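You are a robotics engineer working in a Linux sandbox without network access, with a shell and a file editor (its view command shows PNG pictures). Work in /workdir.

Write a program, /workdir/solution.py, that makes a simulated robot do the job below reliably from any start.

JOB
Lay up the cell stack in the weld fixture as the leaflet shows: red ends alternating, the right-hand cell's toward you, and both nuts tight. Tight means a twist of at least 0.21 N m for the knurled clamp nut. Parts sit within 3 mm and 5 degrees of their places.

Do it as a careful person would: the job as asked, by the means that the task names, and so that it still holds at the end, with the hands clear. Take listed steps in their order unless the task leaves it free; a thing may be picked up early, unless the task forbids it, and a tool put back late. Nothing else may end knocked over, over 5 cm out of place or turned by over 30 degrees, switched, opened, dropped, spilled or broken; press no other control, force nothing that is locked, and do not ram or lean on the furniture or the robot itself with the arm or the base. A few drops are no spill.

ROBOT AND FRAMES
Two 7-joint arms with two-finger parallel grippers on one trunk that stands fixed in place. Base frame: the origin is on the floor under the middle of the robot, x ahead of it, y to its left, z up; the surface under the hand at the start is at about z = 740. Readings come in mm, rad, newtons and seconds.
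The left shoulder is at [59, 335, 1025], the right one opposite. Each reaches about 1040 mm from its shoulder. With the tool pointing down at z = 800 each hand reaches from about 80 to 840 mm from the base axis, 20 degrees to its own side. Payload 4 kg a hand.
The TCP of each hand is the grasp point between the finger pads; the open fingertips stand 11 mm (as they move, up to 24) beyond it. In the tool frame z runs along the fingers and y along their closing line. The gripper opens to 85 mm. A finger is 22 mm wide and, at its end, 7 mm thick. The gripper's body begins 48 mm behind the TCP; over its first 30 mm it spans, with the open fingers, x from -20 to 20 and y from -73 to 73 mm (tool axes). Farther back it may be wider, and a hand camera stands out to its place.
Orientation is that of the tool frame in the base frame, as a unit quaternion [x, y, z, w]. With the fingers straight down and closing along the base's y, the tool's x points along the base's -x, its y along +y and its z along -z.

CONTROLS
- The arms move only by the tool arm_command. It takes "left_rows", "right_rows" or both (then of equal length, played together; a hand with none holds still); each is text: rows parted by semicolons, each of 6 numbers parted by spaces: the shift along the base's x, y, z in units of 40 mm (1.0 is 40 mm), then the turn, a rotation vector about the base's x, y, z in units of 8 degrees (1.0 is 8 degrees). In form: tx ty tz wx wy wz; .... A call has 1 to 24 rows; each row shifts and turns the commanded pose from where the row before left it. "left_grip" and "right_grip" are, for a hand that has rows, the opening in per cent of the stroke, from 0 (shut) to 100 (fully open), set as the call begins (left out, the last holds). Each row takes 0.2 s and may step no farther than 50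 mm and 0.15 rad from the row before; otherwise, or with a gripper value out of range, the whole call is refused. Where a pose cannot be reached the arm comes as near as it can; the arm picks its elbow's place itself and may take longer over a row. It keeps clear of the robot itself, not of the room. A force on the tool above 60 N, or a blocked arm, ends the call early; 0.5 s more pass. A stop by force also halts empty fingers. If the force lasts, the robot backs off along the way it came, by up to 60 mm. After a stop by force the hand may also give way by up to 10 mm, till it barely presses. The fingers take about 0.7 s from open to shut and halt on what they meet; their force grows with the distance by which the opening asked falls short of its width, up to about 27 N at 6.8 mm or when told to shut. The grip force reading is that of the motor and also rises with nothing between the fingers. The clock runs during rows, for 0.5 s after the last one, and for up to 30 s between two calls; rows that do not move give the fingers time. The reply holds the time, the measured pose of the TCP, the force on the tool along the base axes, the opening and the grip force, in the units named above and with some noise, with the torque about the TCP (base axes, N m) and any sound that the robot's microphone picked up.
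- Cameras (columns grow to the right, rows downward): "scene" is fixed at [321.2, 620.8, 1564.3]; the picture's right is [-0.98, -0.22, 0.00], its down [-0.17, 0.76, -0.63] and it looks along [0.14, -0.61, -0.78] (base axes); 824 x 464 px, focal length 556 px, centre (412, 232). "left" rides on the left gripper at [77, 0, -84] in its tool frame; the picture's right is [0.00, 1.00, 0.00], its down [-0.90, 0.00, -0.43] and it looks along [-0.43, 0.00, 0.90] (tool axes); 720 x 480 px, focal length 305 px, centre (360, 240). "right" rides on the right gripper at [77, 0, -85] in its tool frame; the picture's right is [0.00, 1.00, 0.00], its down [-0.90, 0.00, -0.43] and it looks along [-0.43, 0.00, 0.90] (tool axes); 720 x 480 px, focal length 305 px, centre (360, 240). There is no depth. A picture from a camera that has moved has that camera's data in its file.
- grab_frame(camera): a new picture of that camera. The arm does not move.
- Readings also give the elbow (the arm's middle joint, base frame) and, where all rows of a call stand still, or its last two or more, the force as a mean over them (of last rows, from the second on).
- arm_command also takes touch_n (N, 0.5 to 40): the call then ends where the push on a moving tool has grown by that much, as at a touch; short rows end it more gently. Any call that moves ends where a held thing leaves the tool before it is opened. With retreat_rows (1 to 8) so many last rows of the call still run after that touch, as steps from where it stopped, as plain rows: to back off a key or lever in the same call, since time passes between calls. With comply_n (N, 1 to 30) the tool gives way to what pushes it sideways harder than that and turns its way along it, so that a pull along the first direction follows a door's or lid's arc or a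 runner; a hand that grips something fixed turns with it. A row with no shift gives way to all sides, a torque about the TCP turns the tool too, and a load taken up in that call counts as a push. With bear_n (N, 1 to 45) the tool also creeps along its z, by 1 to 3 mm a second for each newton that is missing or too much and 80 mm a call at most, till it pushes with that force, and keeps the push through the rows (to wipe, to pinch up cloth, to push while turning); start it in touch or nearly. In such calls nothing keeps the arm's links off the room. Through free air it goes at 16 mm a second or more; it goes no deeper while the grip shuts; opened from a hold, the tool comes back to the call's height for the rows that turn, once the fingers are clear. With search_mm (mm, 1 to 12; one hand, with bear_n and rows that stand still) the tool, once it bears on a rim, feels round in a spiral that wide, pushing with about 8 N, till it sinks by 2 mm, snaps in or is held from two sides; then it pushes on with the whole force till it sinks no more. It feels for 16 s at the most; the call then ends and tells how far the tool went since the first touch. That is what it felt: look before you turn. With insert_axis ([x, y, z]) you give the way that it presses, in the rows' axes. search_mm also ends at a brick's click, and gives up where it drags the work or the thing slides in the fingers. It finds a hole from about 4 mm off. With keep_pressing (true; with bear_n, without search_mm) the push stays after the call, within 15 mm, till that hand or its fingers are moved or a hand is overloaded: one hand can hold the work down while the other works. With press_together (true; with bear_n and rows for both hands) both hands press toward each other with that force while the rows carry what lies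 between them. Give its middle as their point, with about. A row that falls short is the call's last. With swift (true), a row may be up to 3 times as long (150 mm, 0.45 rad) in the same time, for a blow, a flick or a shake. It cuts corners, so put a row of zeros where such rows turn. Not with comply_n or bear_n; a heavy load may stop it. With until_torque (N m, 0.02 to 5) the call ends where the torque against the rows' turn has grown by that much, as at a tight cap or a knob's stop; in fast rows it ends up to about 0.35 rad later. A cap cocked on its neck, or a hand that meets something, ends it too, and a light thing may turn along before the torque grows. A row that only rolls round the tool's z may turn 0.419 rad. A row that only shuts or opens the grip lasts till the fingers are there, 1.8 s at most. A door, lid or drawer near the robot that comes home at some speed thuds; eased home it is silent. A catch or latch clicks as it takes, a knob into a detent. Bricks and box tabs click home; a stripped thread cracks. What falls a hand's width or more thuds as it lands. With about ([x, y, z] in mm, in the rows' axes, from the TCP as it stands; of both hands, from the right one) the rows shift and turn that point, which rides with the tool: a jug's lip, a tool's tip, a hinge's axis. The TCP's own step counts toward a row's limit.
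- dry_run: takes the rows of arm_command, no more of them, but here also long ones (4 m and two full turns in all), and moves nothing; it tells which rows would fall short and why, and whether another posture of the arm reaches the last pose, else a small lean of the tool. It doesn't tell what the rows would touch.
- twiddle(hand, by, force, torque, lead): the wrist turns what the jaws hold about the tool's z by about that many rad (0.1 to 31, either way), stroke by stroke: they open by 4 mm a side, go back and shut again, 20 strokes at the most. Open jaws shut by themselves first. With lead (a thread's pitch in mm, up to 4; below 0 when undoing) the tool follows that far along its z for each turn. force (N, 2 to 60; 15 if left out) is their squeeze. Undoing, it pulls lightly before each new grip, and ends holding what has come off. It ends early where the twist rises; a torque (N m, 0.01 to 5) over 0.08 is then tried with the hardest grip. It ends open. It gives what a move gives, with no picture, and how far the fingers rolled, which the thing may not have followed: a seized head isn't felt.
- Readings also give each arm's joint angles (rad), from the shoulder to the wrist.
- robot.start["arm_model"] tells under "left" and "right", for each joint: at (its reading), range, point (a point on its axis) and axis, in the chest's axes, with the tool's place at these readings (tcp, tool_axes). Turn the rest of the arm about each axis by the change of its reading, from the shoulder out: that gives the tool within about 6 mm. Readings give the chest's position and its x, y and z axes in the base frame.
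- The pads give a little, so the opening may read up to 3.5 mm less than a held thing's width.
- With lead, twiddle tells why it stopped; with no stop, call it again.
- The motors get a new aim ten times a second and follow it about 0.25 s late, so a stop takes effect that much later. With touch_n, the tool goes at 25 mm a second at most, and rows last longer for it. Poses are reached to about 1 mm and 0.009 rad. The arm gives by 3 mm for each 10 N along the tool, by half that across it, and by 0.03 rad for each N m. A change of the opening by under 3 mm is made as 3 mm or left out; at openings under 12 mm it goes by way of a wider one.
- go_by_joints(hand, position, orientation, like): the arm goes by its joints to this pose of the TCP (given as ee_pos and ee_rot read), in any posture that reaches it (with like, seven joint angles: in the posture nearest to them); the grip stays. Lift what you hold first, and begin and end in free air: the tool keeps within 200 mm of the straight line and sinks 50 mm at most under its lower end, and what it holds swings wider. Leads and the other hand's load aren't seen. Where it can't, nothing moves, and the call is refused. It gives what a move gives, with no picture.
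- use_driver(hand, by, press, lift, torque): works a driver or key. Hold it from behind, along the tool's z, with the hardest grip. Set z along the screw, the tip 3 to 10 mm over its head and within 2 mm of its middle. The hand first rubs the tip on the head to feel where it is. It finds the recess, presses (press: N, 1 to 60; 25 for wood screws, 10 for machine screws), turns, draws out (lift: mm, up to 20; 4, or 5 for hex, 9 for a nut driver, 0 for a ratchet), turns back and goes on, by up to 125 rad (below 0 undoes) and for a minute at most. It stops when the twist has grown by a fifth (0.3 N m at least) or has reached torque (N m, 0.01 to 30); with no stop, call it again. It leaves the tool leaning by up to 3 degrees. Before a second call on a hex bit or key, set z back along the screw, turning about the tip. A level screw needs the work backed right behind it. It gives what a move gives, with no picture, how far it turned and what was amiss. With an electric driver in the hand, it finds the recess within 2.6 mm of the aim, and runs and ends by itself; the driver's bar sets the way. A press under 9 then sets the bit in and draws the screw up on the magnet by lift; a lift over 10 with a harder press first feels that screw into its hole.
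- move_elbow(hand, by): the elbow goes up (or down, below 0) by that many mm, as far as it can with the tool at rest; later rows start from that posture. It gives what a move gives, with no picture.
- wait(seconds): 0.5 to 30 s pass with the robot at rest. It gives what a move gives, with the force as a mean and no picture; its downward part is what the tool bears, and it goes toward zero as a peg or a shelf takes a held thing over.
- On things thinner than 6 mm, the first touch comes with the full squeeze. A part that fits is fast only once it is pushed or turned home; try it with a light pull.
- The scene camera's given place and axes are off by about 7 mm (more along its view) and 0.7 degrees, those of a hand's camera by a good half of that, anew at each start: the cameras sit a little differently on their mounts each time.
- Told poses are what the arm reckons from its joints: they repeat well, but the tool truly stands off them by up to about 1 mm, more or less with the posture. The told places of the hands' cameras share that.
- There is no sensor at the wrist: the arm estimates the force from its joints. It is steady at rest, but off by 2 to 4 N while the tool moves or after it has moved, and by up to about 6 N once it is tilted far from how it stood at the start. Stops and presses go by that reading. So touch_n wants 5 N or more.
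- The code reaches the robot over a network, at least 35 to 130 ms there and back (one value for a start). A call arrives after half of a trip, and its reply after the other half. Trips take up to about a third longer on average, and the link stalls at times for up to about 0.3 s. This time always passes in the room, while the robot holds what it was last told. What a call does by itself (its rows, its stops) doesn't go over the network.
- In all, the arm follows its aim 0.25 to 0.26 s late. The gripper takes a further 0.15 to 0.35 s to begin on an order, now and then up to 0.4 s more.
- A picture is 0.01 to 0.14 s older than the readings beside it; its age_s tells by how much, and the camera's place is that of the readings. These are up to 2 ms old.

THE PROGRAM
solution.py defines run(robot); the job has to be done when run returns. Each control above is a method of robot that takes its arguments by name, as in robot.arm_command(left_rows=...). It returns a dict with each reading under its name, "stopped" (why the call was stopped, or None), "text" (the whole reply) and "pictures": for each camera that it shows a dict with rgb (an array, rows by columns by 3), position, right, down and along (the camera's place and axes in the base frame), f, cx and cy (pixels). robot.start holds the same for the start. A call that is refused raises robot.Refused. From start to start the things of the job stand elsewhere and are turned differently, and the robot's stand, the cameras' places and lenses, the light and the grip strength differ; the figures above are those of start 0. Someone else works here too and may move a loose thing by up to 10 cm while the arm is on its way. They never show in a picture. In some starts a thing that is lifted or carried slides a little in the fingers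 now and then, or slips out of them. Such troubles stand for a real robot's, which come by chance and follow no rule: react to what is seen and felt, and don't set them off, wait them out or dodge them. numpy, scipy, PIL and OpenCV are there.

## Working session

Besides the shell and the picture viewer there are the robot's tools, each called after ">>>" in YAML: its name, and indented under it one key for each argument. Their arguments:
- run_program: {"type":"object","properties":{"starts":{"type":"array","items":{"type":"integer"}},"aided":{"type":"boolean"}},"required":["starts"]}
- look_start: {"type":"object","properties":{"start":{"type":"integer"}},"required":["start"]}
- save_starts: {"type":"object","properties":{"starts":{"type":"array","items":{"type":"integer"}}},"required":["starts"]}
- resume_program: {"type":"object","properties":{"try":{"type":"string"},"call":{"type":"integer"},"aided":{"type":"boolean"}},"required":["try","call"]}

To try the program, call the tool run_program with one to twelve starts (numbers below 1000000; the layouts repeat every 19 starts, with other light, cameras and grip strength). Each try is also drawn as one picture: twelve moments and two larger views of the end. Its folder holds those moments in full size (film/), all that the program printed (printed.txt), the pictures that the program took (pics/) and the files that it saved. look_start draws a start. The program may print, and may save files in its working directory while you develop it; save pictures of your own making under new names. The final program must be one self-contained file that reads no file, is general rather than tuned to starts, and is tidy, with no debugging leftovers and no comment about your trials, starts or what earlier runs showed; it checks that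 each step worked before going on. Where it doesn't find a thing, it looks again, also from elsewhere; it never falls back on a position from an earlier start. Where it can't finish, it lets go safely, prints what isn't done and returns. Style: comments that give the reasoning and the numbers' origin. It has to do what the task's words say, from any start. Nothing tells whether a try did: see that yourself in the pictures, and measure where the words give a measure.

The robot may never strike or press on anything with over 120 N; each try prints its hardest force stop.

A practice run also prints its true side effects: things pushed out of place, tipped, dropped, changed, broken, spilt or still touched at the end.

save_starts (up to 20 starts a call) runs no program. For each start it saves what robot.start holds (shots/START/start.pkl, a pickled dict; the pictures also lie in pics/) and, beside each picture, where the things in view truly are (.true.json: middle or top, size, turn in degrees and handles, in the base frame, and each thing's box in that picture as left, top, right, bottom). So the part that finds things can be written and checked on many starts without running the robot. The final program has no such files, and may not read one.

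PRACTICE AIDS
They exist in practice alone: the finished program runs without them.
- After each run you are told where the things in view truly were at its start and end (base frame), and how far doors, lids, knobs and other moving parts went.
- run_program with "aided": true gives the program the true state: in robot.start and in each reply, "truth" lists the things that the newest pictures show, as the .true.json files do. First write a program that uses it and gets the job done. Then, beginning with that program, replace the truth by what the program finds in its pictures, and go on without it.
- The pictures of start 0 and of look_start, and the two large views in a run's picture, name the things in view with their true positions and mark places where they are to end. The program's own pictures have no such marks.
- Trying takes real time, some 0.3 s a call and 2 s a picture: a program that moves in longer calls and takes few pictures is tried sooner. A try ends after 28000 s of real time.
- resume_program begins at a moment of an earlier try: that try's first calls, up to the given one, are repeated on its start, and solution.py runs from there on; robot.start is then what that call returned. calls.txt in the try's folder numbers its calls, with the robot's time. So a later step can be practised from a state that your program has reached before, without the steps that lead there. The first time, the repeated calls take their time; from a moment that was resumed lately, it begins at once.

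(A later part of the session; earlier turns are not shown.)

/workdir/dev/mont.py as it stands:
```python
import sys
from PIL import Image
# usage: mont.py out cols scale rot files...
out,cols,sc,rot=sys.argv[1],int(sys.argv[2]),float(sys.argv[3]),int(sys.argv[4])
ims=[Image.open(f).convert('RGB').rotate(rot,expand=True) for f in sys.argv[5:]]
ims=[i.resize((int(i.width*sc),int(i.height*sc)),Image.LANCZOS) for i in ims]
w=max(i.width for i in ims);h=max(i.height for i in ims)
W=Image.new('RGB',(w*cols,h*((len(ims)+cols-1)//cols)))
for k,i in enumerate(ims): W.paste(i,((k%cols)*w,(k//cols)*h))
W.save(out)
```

View /workdir/v/m.png

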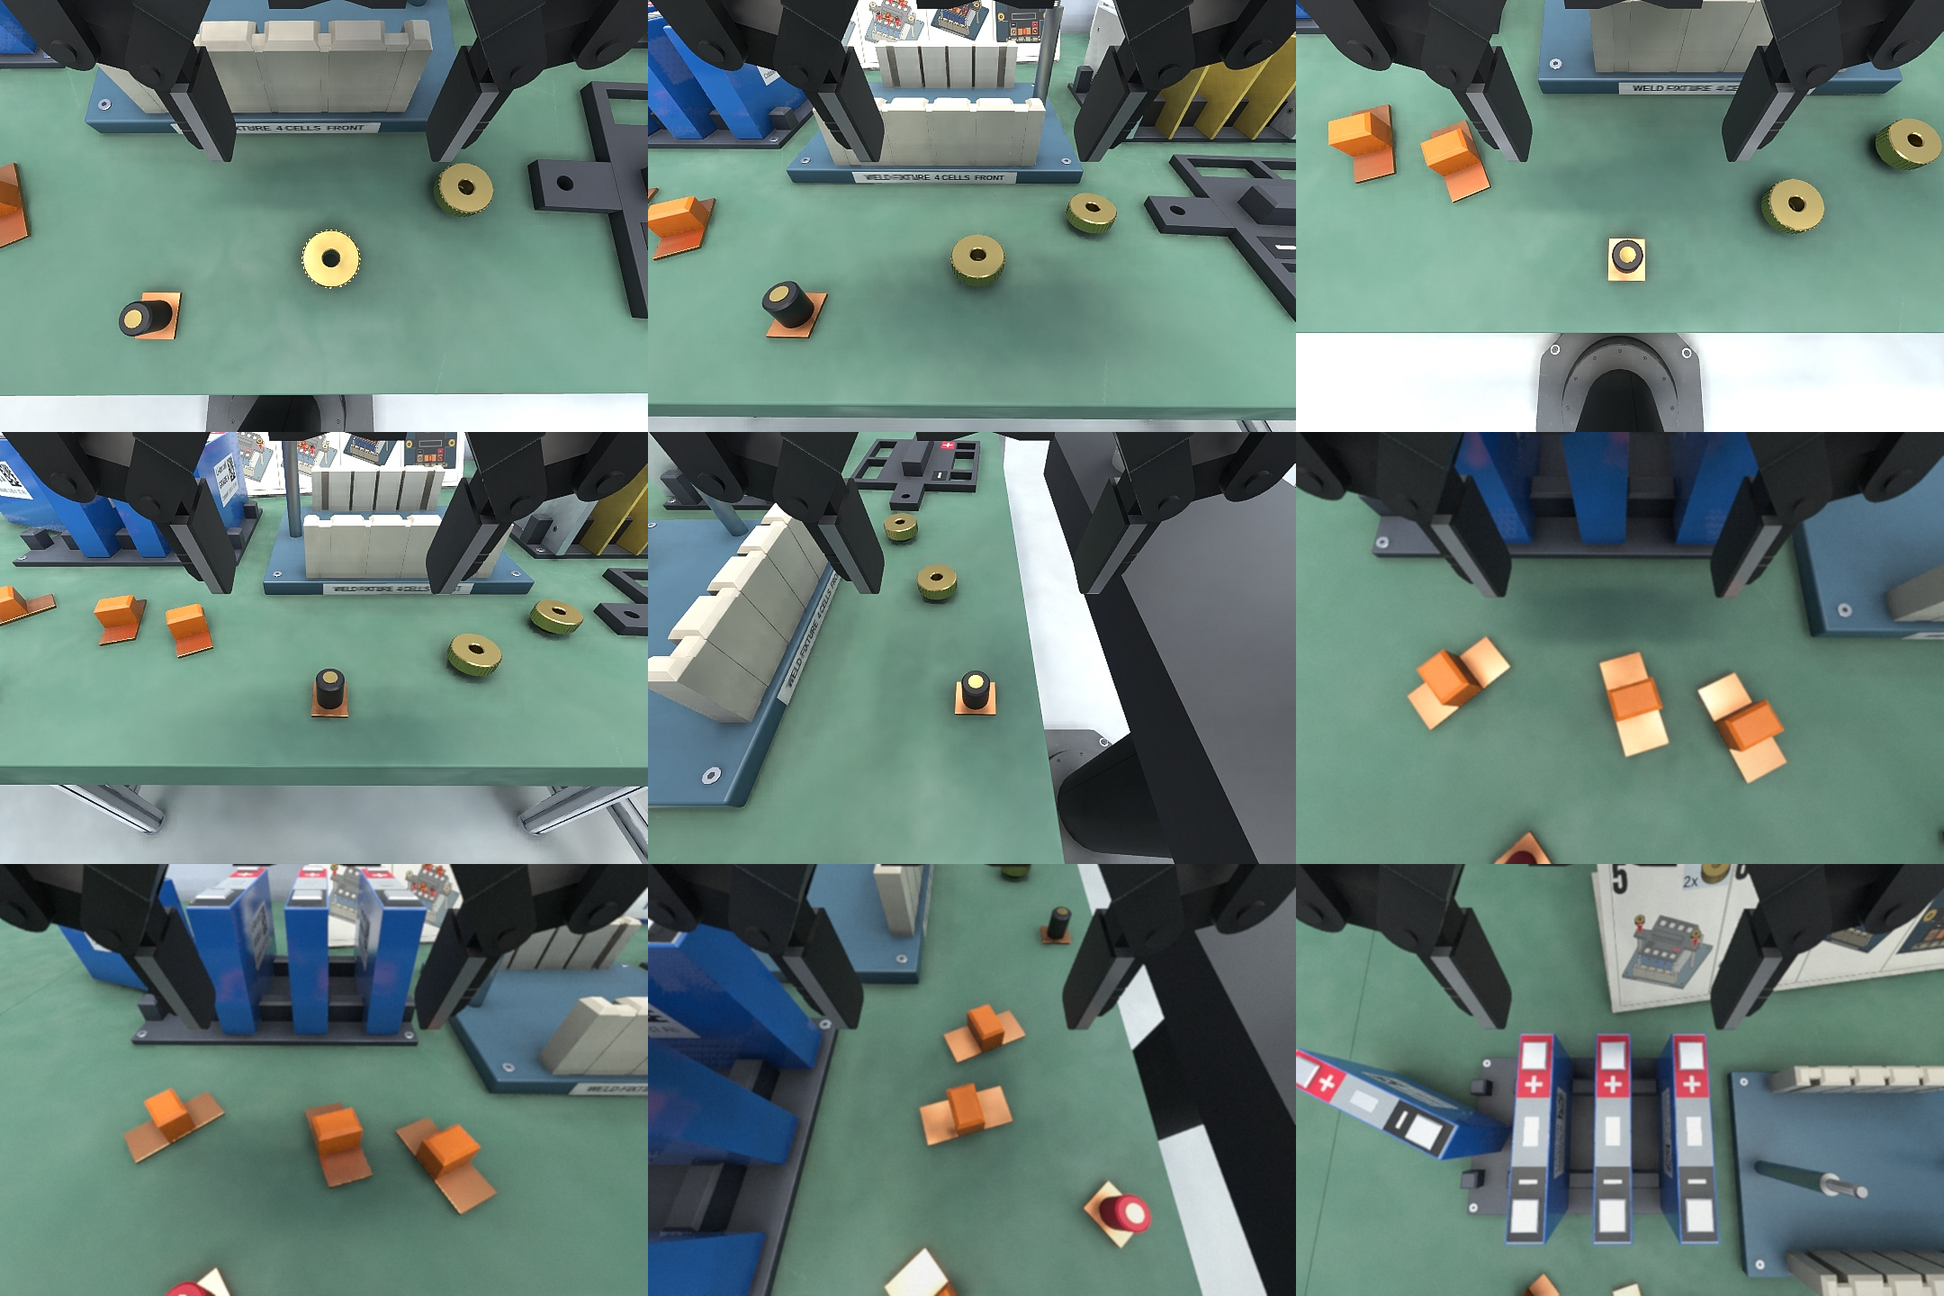

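```bash
cd /workdir; python3 dev/mont.py v/m.png 2 1.2 180 v/d{39,40,42,43}.png
```

```text
(no output)
```

View /workdir/v/m.png

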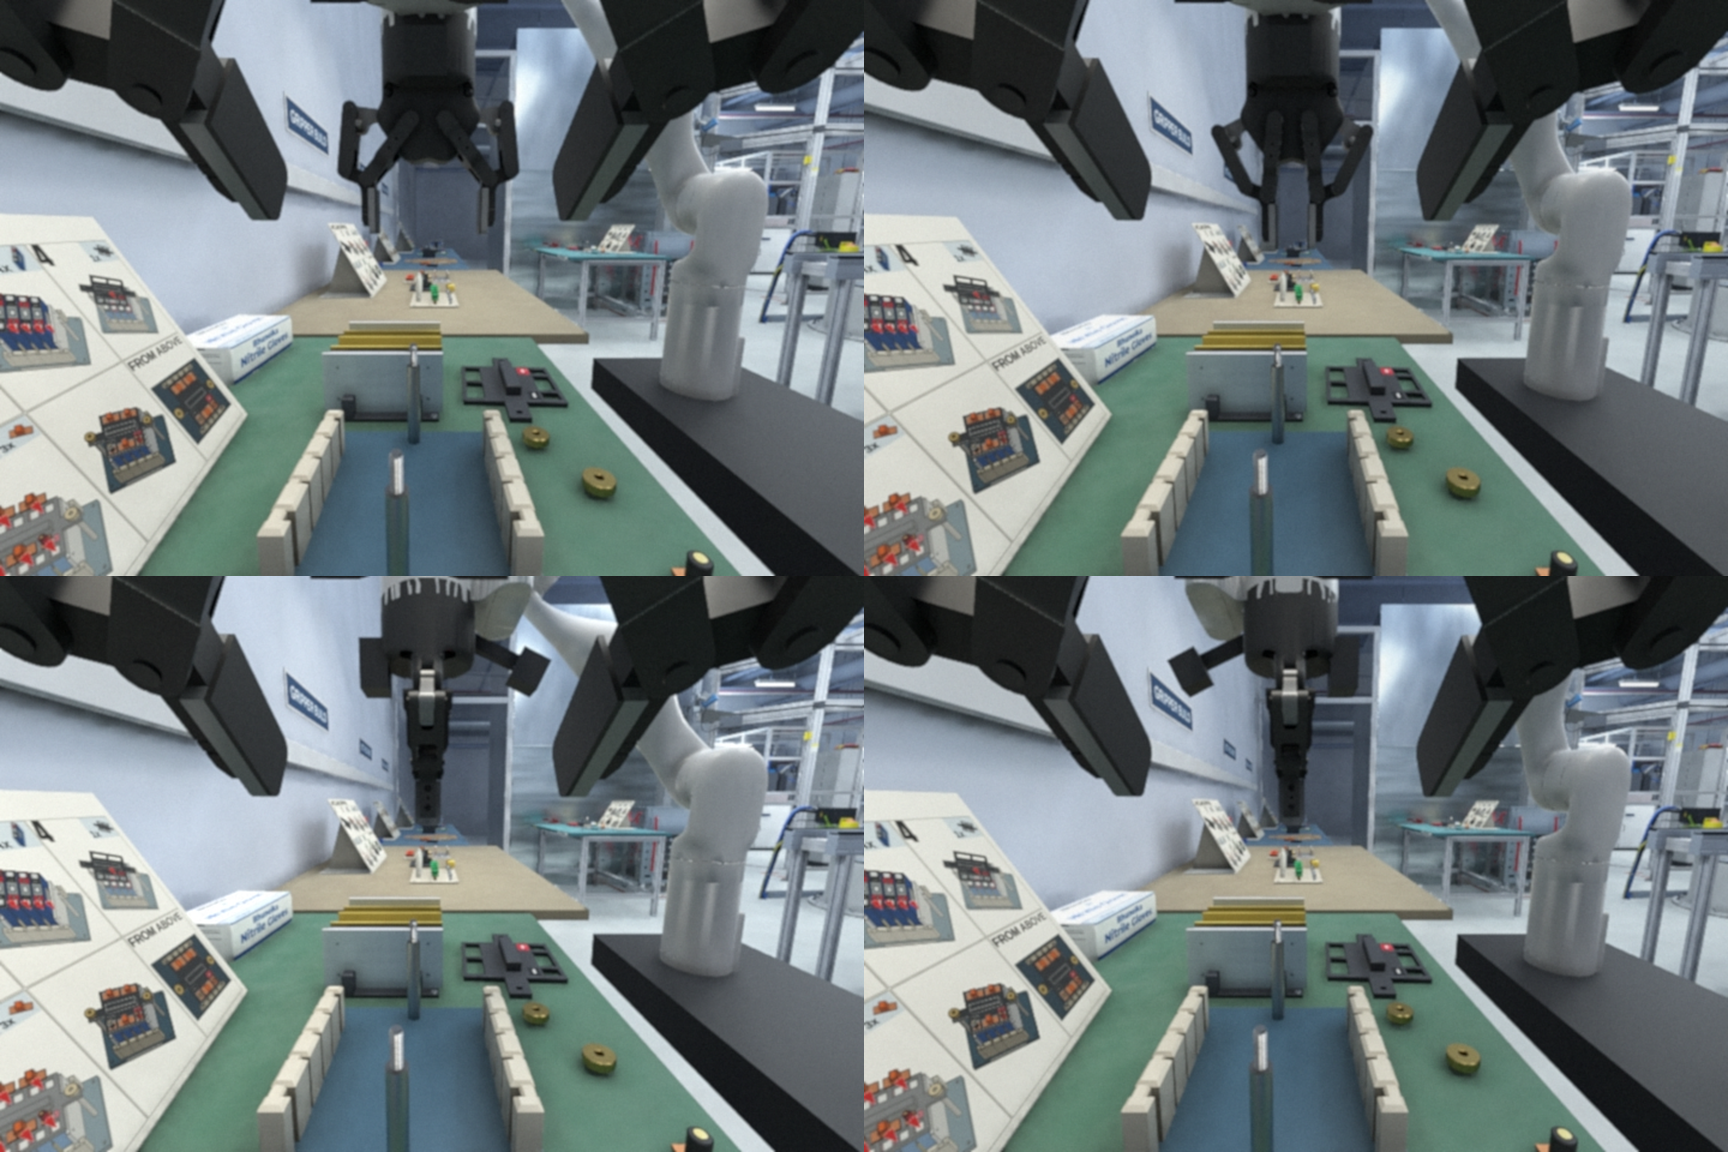

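```bash
cd /workdir; cat > dev/v0.py <<'EOF'
import numpy as np, cv2, pickle
from scipy.spatial.transform import Rotation as Rot
from scipy.optimize import least_squares
class V:
    def __init__(s,d):
        p=d['pic']; s.rgb=p['rgb']; s.h=d['hand']; s.tag=d['tag']
        s.c0=np.array(p['position'],float); s.R0=Rot.from_matrix(np.array([p['right'],p['down'],p['along']]).T).as_matrix()
        s.f=p['f']; s.cx=p['cx']; s.cy=p['cy']
        s.tp=np.array(d['read'][s.h+'_ee_pos']); s.tR=Rot.from_quat(d['read'][s.h+'_ee_rot']).as_matrix(); s.q=np.array(d['read'][s.h+'_joint angles'])
        s.set(np.zeros(6))
    def set(s,k):
        s.c=s.c0+s.R0@k[:3]; s.R=s.R0@Rot.from_rotvec(k[3:6]/200).as_matrix()
    def proj(s,P):
        q=(np.asarray(P,float)-s.c)@s.R
        return np.stack([s.cx-.5+s.f*q[...,0]/q[...,2],s.cy-.5+s.f*q[...,1]/q[...,2]],-1)
    def back(s,uv,z):
        uv=np.asarray(uv,float)
        d=np.stack([(uv[...,0]-s.cx+.5)/s.f,(uv[...,1]-s.cy+.5)/s.f,np.ones(uv.shape[:-1])],-1)@s.R.T
        return s.c+d*((z-s.c[2])/d[...,2])[...,None]
    def plane(s,o,a,b,ra,rb,res):
        A=np.arange(ra[0],ra[1],res*np.sign(ra[1]-ra[0])); B=np.arange(rb[0],rb[1],res*np.sign(rb[1]-rb[0]))
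        P=np.array(o,float)+A[None,:,None]*np.array(a,float)+B[:,None,None]*np.array(b,float)
        uv=s.proj(P).astype(np.float32)
        return cv2.remap(s.rgb,uv[...,0],uv[...,1],cv2.INTER_CUBIC)
def grid(im,ra,rb,res,step=10):
    im=im.copy(); ov=im.copy()
    for a in range(int(np.ceil(min(ra)/step)*step),int(max(ra))+1,step):
        x=int(round(abs(a-ra[0])/res)); cv2.line(ov,(x,0),(x,im.shape[0]),(255,0,255),1); cv2.putText(im,str(a),(x+2,12),0,0.4,(255,255,0),1); cv2.putText(ov,str(a),(x+2,12),0,0.4,(255,255,0),1)
    for b in range(int(np.ceil(min(rb)/step)*step),int(max(rb))+1,step):
        y=int(round(abs(b-rb[0])/res)); cv2.line(ov,(0,y),(im.shape[1],y),(255,0,255),1); cv2.putText(im,str(b),(2,y-2),0,0.4,(255,255,0),1); cv2.putText(ov,str(b),(2,y-2),0,0.4,(255,255,0),1)
    return cv2.addWeighted(im,.65,ov,.35,0)
def save(n,im): cv2.imwrite(n,im[...,::-1])
def load(f): return [V(d) for d in pickle.load(open(f,'rb'))]
EOF
cat > dev/t1.py <<'EOF'
from v0 import *
D=load('../runs/004_start1/data.pkl')
for v in D[:44:4]:
    print(v.h,(v.tR.T@(v.c0-v.tp)).round(2),Rot.from_matrix(v.tR.T@v.R0).as_euler('xyz',degrees=True).round(2), v.f)
ims=[grid(D[i].plane([522,-60,752],[0,1,0],[1,0,0],(130,-130),(130,-130),0.35),(130,-130),(130,-130),0.35,20) for i in (1,9)]
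save('../v/m.png',np.hstack(ims))
EOF
cd dev; python3 t1.py
```

```text
right [ 77.53   0.7  -83.76] [-2.549e+01  8.000e-02  9.010e+01] 305.1
right [ 77.54  -0.13 -84.23] [-2.537e+01  5.000e-02  9.000e+01] 305.1
right [ 76.27  -0.48 -83.85] [-2.548e+01 -9.000e-02  9.012e+01] 305.1
right [ 76.    -0.69 -83.83] [-2.549e+01  7.000e-02  9.013e+01] 305.1
right [ 77.96   0.68 -83.78] [-2.557e+01 -2.000e-02  9.008e+01] 305.1
right [ 77.78  -0.67 -83.61] [-25.44   0.1   90.04] 305.1
right [ 77.13   0.62 -83.92] [-2.545e+01  8.000e-02  9.011e+01] 305.1
left [ 77.2    0.3  -84.89] [-2.553e+01 -5.000e-02  9.013e+01] 305.1
left [ 7.656e+01  2.000e-02 -8.511e+01] [-2.545e+01 -5.000e-02  9.017e+01] 305.1
left [ 76.86   0.   -84.76] [-2.554e+01  4.000e-02  9.014e+01] 305.1
left [ 76.82  -0.64 -84.65] [-2.545e+01 -1.000e-02  9.011e+01] 305.1
```

View /workdir/v/m.png

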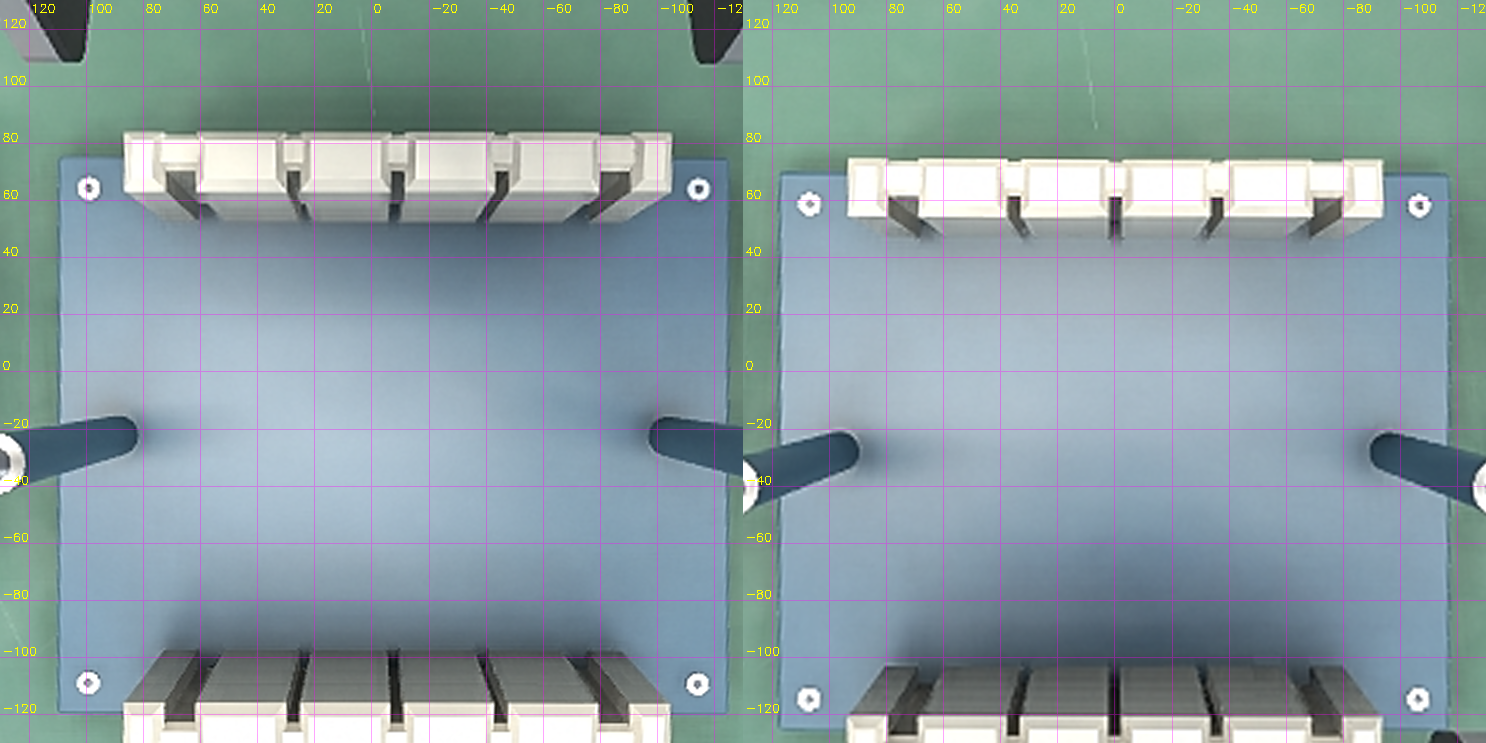

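```bash
cd /workdir/dev; cat > t2.py <<'EOF'
from v0 import *
np.set_printoptions(precision=2,suppress=True,linewidth=150)
D=load('../runs/004_start1/data.pkl')
S0=np.array([[497+a*87,-64+b*107,753] for a in(-1,1) for b in(-1,1)],float)
def find(v,P,r):
    res=.25
    im=v.plane(P,[1,0,0],[0,1,0],(-r-6,r+6),(-r-6,r+6),res).astype(np.float32).min(2)
    y,x=np.mgrid[-24:25,-24:25]*res; rr=np.hypot(x,y)
    T=cv2.GaussianBlur(((rr<4)&(rr>1.5)).astype(np.float32),(0,0),2)
    m=cv2.matchTemplate(im,T,cv2.TM_CCOEFF_NORMED)
    j,i=np.unravel_index(m.argmax(),m.shape)
    if m.max()<.8 or not(0<i<m.shape[1]-1 and 0<j<m.shape[0]-1): return None
    di=.5*(m[j,i-1]-m[j,i+1])/(m[j,i-1]-2*m[j,i]+m[j,i+1]); dj=.5*(m[j-1,i]-m[j+1,i])/(m[j-1,i]-2*m[j,i]+m[j+1,i])
    return v.proj(P+np.array([-r+(i+di)*res,-r+(j+dj)*res,0]))
import sys
for mode in ('cam','tool'):
  if mode=='tool':
    for h in('left','right'):
        vs=[v for v in D if v.h==h]
        c=np.mean([v.tR.T@(v.c0-v.tp) for v in vs],0)
        for v in vs: v.c0=v.tp+v.tR@c
  for h in('right','left'):
    vs=[(i,v) for i,v in enumerate(D[:39]) if v.h==h]
    S=S0.copy();k=np.zeros(6)
    for r in (9,3):
        obs=[]
        for i,v in vs:
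            v.set(k)
            for j in range(4):
                uv=v.proj(S[j])
                if (S[j]-v.c)@v.R[:,2]>0 and 10<uv[0]<710 and 10<uv[1]<470:
                    o=find(v,S[j],r)
                    if o is not None: obs.append((i,j,o))
        def f(x):
            for i,v in vs: v.set(x[:6])
            P=x[6:].reshape(4,3)
            return np.concatenate([D[i].proj(P[j])-o for i,j,o in obs])
        s=least_squares(f,np.r_[k,S.ravel()],loss='soft_l1',f_scale=.5); k=s.x[:6];S=s.x[6:].reshape(4,3)
    e=f(s.x).reshape(-1,2)
    print(mode,h,len(obs),'rms',np.sqrt((e**2).mean()),'med',np.median(abs(e)),k);print(S)
    if mode=='cam':
      for i,v in vs:
        ee=[e[n] for n,o in enumerate(obs) if o[0]==i]
        if ee: print(i,np.array(ee).ravel(), (v.c0-v.tp-v.tR@[77,0,-84 if h=='right' else -85]))
EOF
python3 t2.py
```

```text
cam right 55 rms 0.17552978312509548 med 0.11378538813022487 [ 2.94 -2.29 -1.05  0.15  0.62 -0.25]
[[ 410.83 -169.92  754.37]
 [ 410.82   42.11  754.4 ]
 [ 582.92 -170.    754.46]
 [ 582.9    42.08  754.58]]
0 [ 0.04  0.13 -0.1   0.29 -0.06  0.2   0.    0.13] [-0.53  0.7  -0.25]
1 [-0.23 -0.12 -0.26  0.05 -0.33  0.01 -0.24 -0.05] [-0.37  0.47 -0.32]
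2 [0.42 0.02 0.03 0.   0.2  0.19 0.11 0.09] [-0.59  0.84 -0.13]
3 [-0.02 -0.14  0.07  0.02] [-0.64  0.96 -0.11]
4 [ 0.02  0.   -0.08 -0.01] [-0.48  0.29  0.23]
5 [-0.05 -0.23 -0.04 -0.38  0.1  -0.35] [-0.68  0.5  -0.2 ]
6 [-0.18 -0.03 -0.12 -0.04 -0.14 -0.12] [-0.8   0.5  -0.38]
7 [ 0.07  0.39 -0.06  0.22 -0.05  0.17] [-0.79  0.4  -0.2 ]
8 [-0.19  0.   -0.02 -0.01 -0.16  0.03  0.05  0.03] [-0.73  0.49 -0.15]
9 [ 0.16 -0.03  0.11 -0.14  0.16 -0.15  0.2  -0.13] [-0.65  0.85 -0.29]
10 [ 0.1   0.03 -0.11 -0.02  0.09 -0.25] [-0.62  1.02  0.02]
11 [ 0.03 -0.25  0.   -0.14  0.04 -0.44] [-0.46  0.94 -0.18]
12 [-0.09  0.08 -0.36  0.21 -0.17  0.22] [-0.93  0.68 -0.42]
13 [0.45 0.2  0.2  0.12] [-0.74  0.6  -0.71]
14 [-0.63  0.14] [-0.34  0.88 -0.29]
15 [-0.05  0.1 ] [-0.57  0.79 -0.42]
16 [0.24 0.1  0.05 0.09] [-0.9   0.69 -0.38]
18 [ 0.19 -0.05] [-0.76  0.49 -0.01]
19 [-0.12  0.17] [-1.06  0.8   0.05]
21 [ 0.11 -0.21] [-0.27  0.42 -0.45]
23 [ 0.2  -0.14] [-0.58  1.04 -0.24]
24 [0.11 0.04] [-0.14  0.62 -0.06]
25 [ 0.04 -0.19] [-0.39  0.66 -0.13]
26 [0.01 0.12] [-0.63  0.91 -0.39]
cam left 24 rms 0.37279001899183806 med 0.14388419323344692 [-2.56  0.21  3.02  0.01 -0.83 -1.94]
[[ 411.66 -170.81  754.43]
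 [ 410.8    41.56  755.62]
 [ 583.65 -169.91  756.45]
 [ 583.35   42.15  755.47]]
27 [-0.2  -0.16 -0.55 -0.22 -0.3  -0.27 -0.7  -0.08] [-0.23  0.22 -0.05]
28 [ 0.74 -0.08 -0.04 -0.26  0.45  0.11 -0.04 -0.13] [-0.15  0.3  -0.17]
29 [ 0.12 -0.58] [-0.09 -0.06  0.07]
30 [0.14 0.17] [-0.32  0.11 -0.03]
31 [-0.4  -0.26 -0.18 -0.12 -0.05 -0.05] [-0.08  0.18 -0.26]
32 [ 0.12  0.74 -0.03  0.48  0.04  0.19] [-0.44 -0.02  0.11]
33 [-0.25 -0.14 -0.14 -0.01] [-0.42 -0.06 -0.32]
34 [0.08 0.1 ] [ 0.06 -0.02 -0.11]
35 [-0.05  0.2  -0.09  0.1 ] [-0.2  -0.16  0.15]
36 [ 0.01 -0.06] [ 0.1   0.   -0.26]
37 [1.65 0.18] [-0.14  0.12  0.03]
38 [0.11 0.53] [-0.44 -0.16  0.03]
tool right 55 rms 0.2511319627922714 med 0.15558034728387327 [ 2.77 -2.1  -1.46 -0.03  0.67 -0.35]
[[ 411.49 -170.68  755.02]
 [ 411.35   41.38  754.87]
 [ 583.6  -170.68  754.98]
 [ 583.46   41.43  755.27]]
tool left 23 rms 0.3815922531543679 med 0.18466920281579746 [-1.89  1.    3.07  0.5  -1.09 -2.  ]
[[ 411.76 -170.68  755.84]
 [ 411.21   41.59  755.69]
 [ 583.7  -170.04  756.7 ]
 [ 583.75   42.02  755.1 ]]
```

```bash
cd /workdir/dev; cat > v1.py <<'EOF'
from v0 import *
np.set_printoptions(precision=2,suppress=True,linewidth=150)
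D=load('../runs/004_start1/data.pkl')
K={'right':np.array([2.94,-2.29,-1.05,0.15,0.62,-0.25]),'left':np.array([-2.56,0.21,3.02,0.01,-0.83,-1.94])}
for v in D: v.set(K[v.h])
F=np.array([496.87,-63.95,740])
def pl(i,o,a,b,ra,rb,res,step=10): return grid(D[i].plane(o,a,b,ra,rb,res),ra,rb,res,step)
X,Y,Z=np.eye(3)
def vs(*ims):
    w=max(i.shape[1] for i in ims); return np.vstack([np.pad(i,((0,4),(0,w-i.shape[1]),(0,0))) for i in ims])
def hs(*ims):
    w=max(i.shape[0] for i in ims); return np.hstack([np.pad(i,((0,w-i.shape[0]),(0,4),(0,0))) for i in ims])
EOF
cat > t3.py <<'EOF'
from v1 import *
save('../v/m.png',vs(pl(23,F+[-90,0,0],Y,Z,(120,-120),(70,-5),.15),pl(13,F+[75,0,0],Y,Z,(90,-90),(65,10),.12,5),pl(14,F+[0,0,54],Y,X,(90,-90),(95,70),.12,5),pl(9,F+[0,0,54],Y,X,(90,-90),(95,70),.12,5)))
EOF
python3 t3.py
```

```text
(no output)
```

View /workdir/v/m.png

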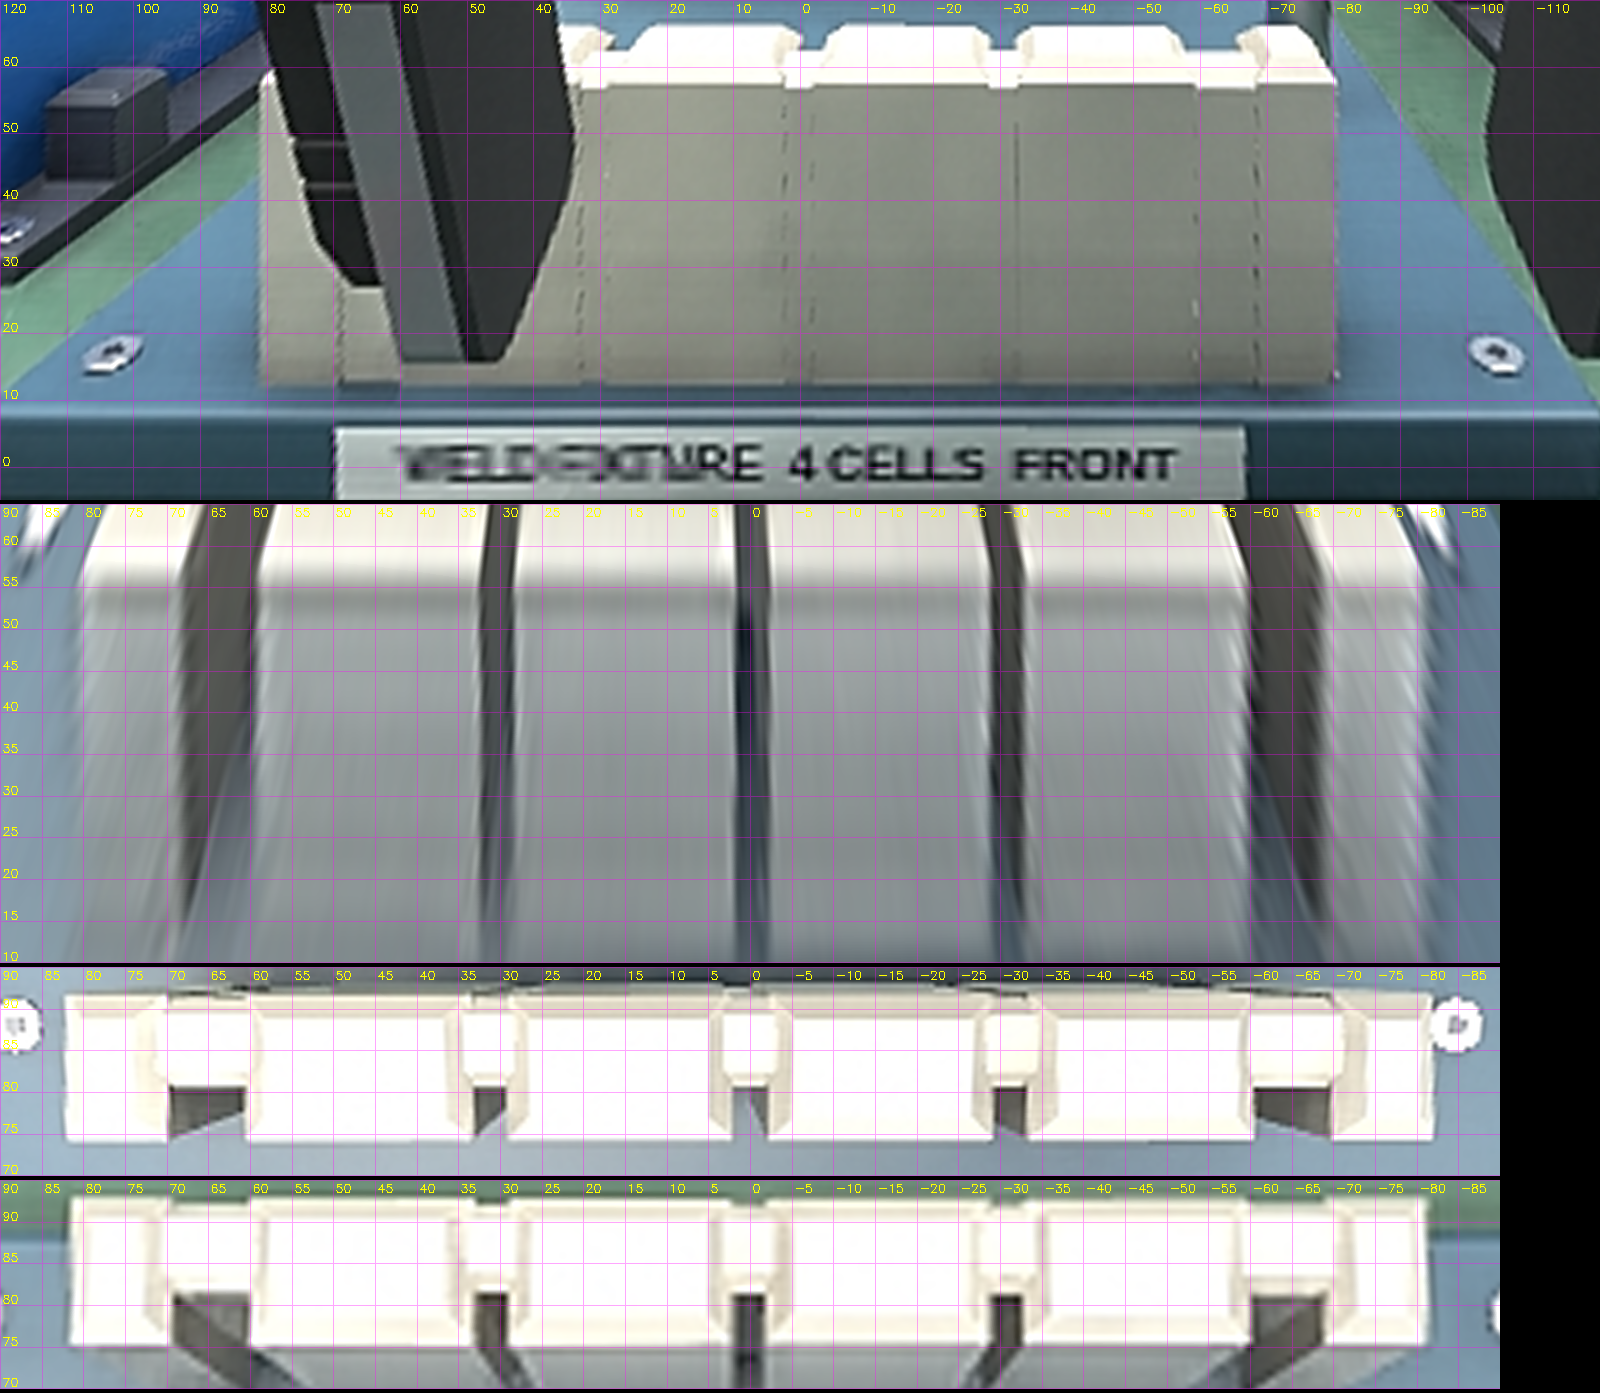

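```bash
cd /workdir/dev; cat > t3.py <<'EOF'
from v1 import *
def fr(a): a=np.radians(a); return np.array([np.cos(a),np.sin(a),0]),np.array([-np.sin(a),np.cos(a),0])
a,b=fr(-93); C=np.array([354,-333,740.])
a2,b2=fr(-90)
save('../v/m.png',hs(vs(pl(15,C+[0,0,8],a,b,(-115,115),(80,-80),.2),pl(18,C+[0,0,8],a,b,(-115,115),(80,-80),.2)),
  vs(pl(35,[532,176,837.5],a2,b2,(-20,20),(80,-80),.15,5),pl(16,C-b*9,a,Z,(-55,-15),(35,-5),.15,5)),
  vs(pl(43,F+[0,95,0],X,Z,(20,-20),(135,80),.15,5),pl(2,F+[0,95,0],Y,Z,(20,-20),(135,80),.15,5),pl(25,[286,-4,740],Y,Z,(20,-20),(35,-5),.15,5),pl(23,[316,-98,740],Y,Z,(20,-20),(35,-5),.15,5))))
EOF
python3 t3.py
```

```text
(no output)
```

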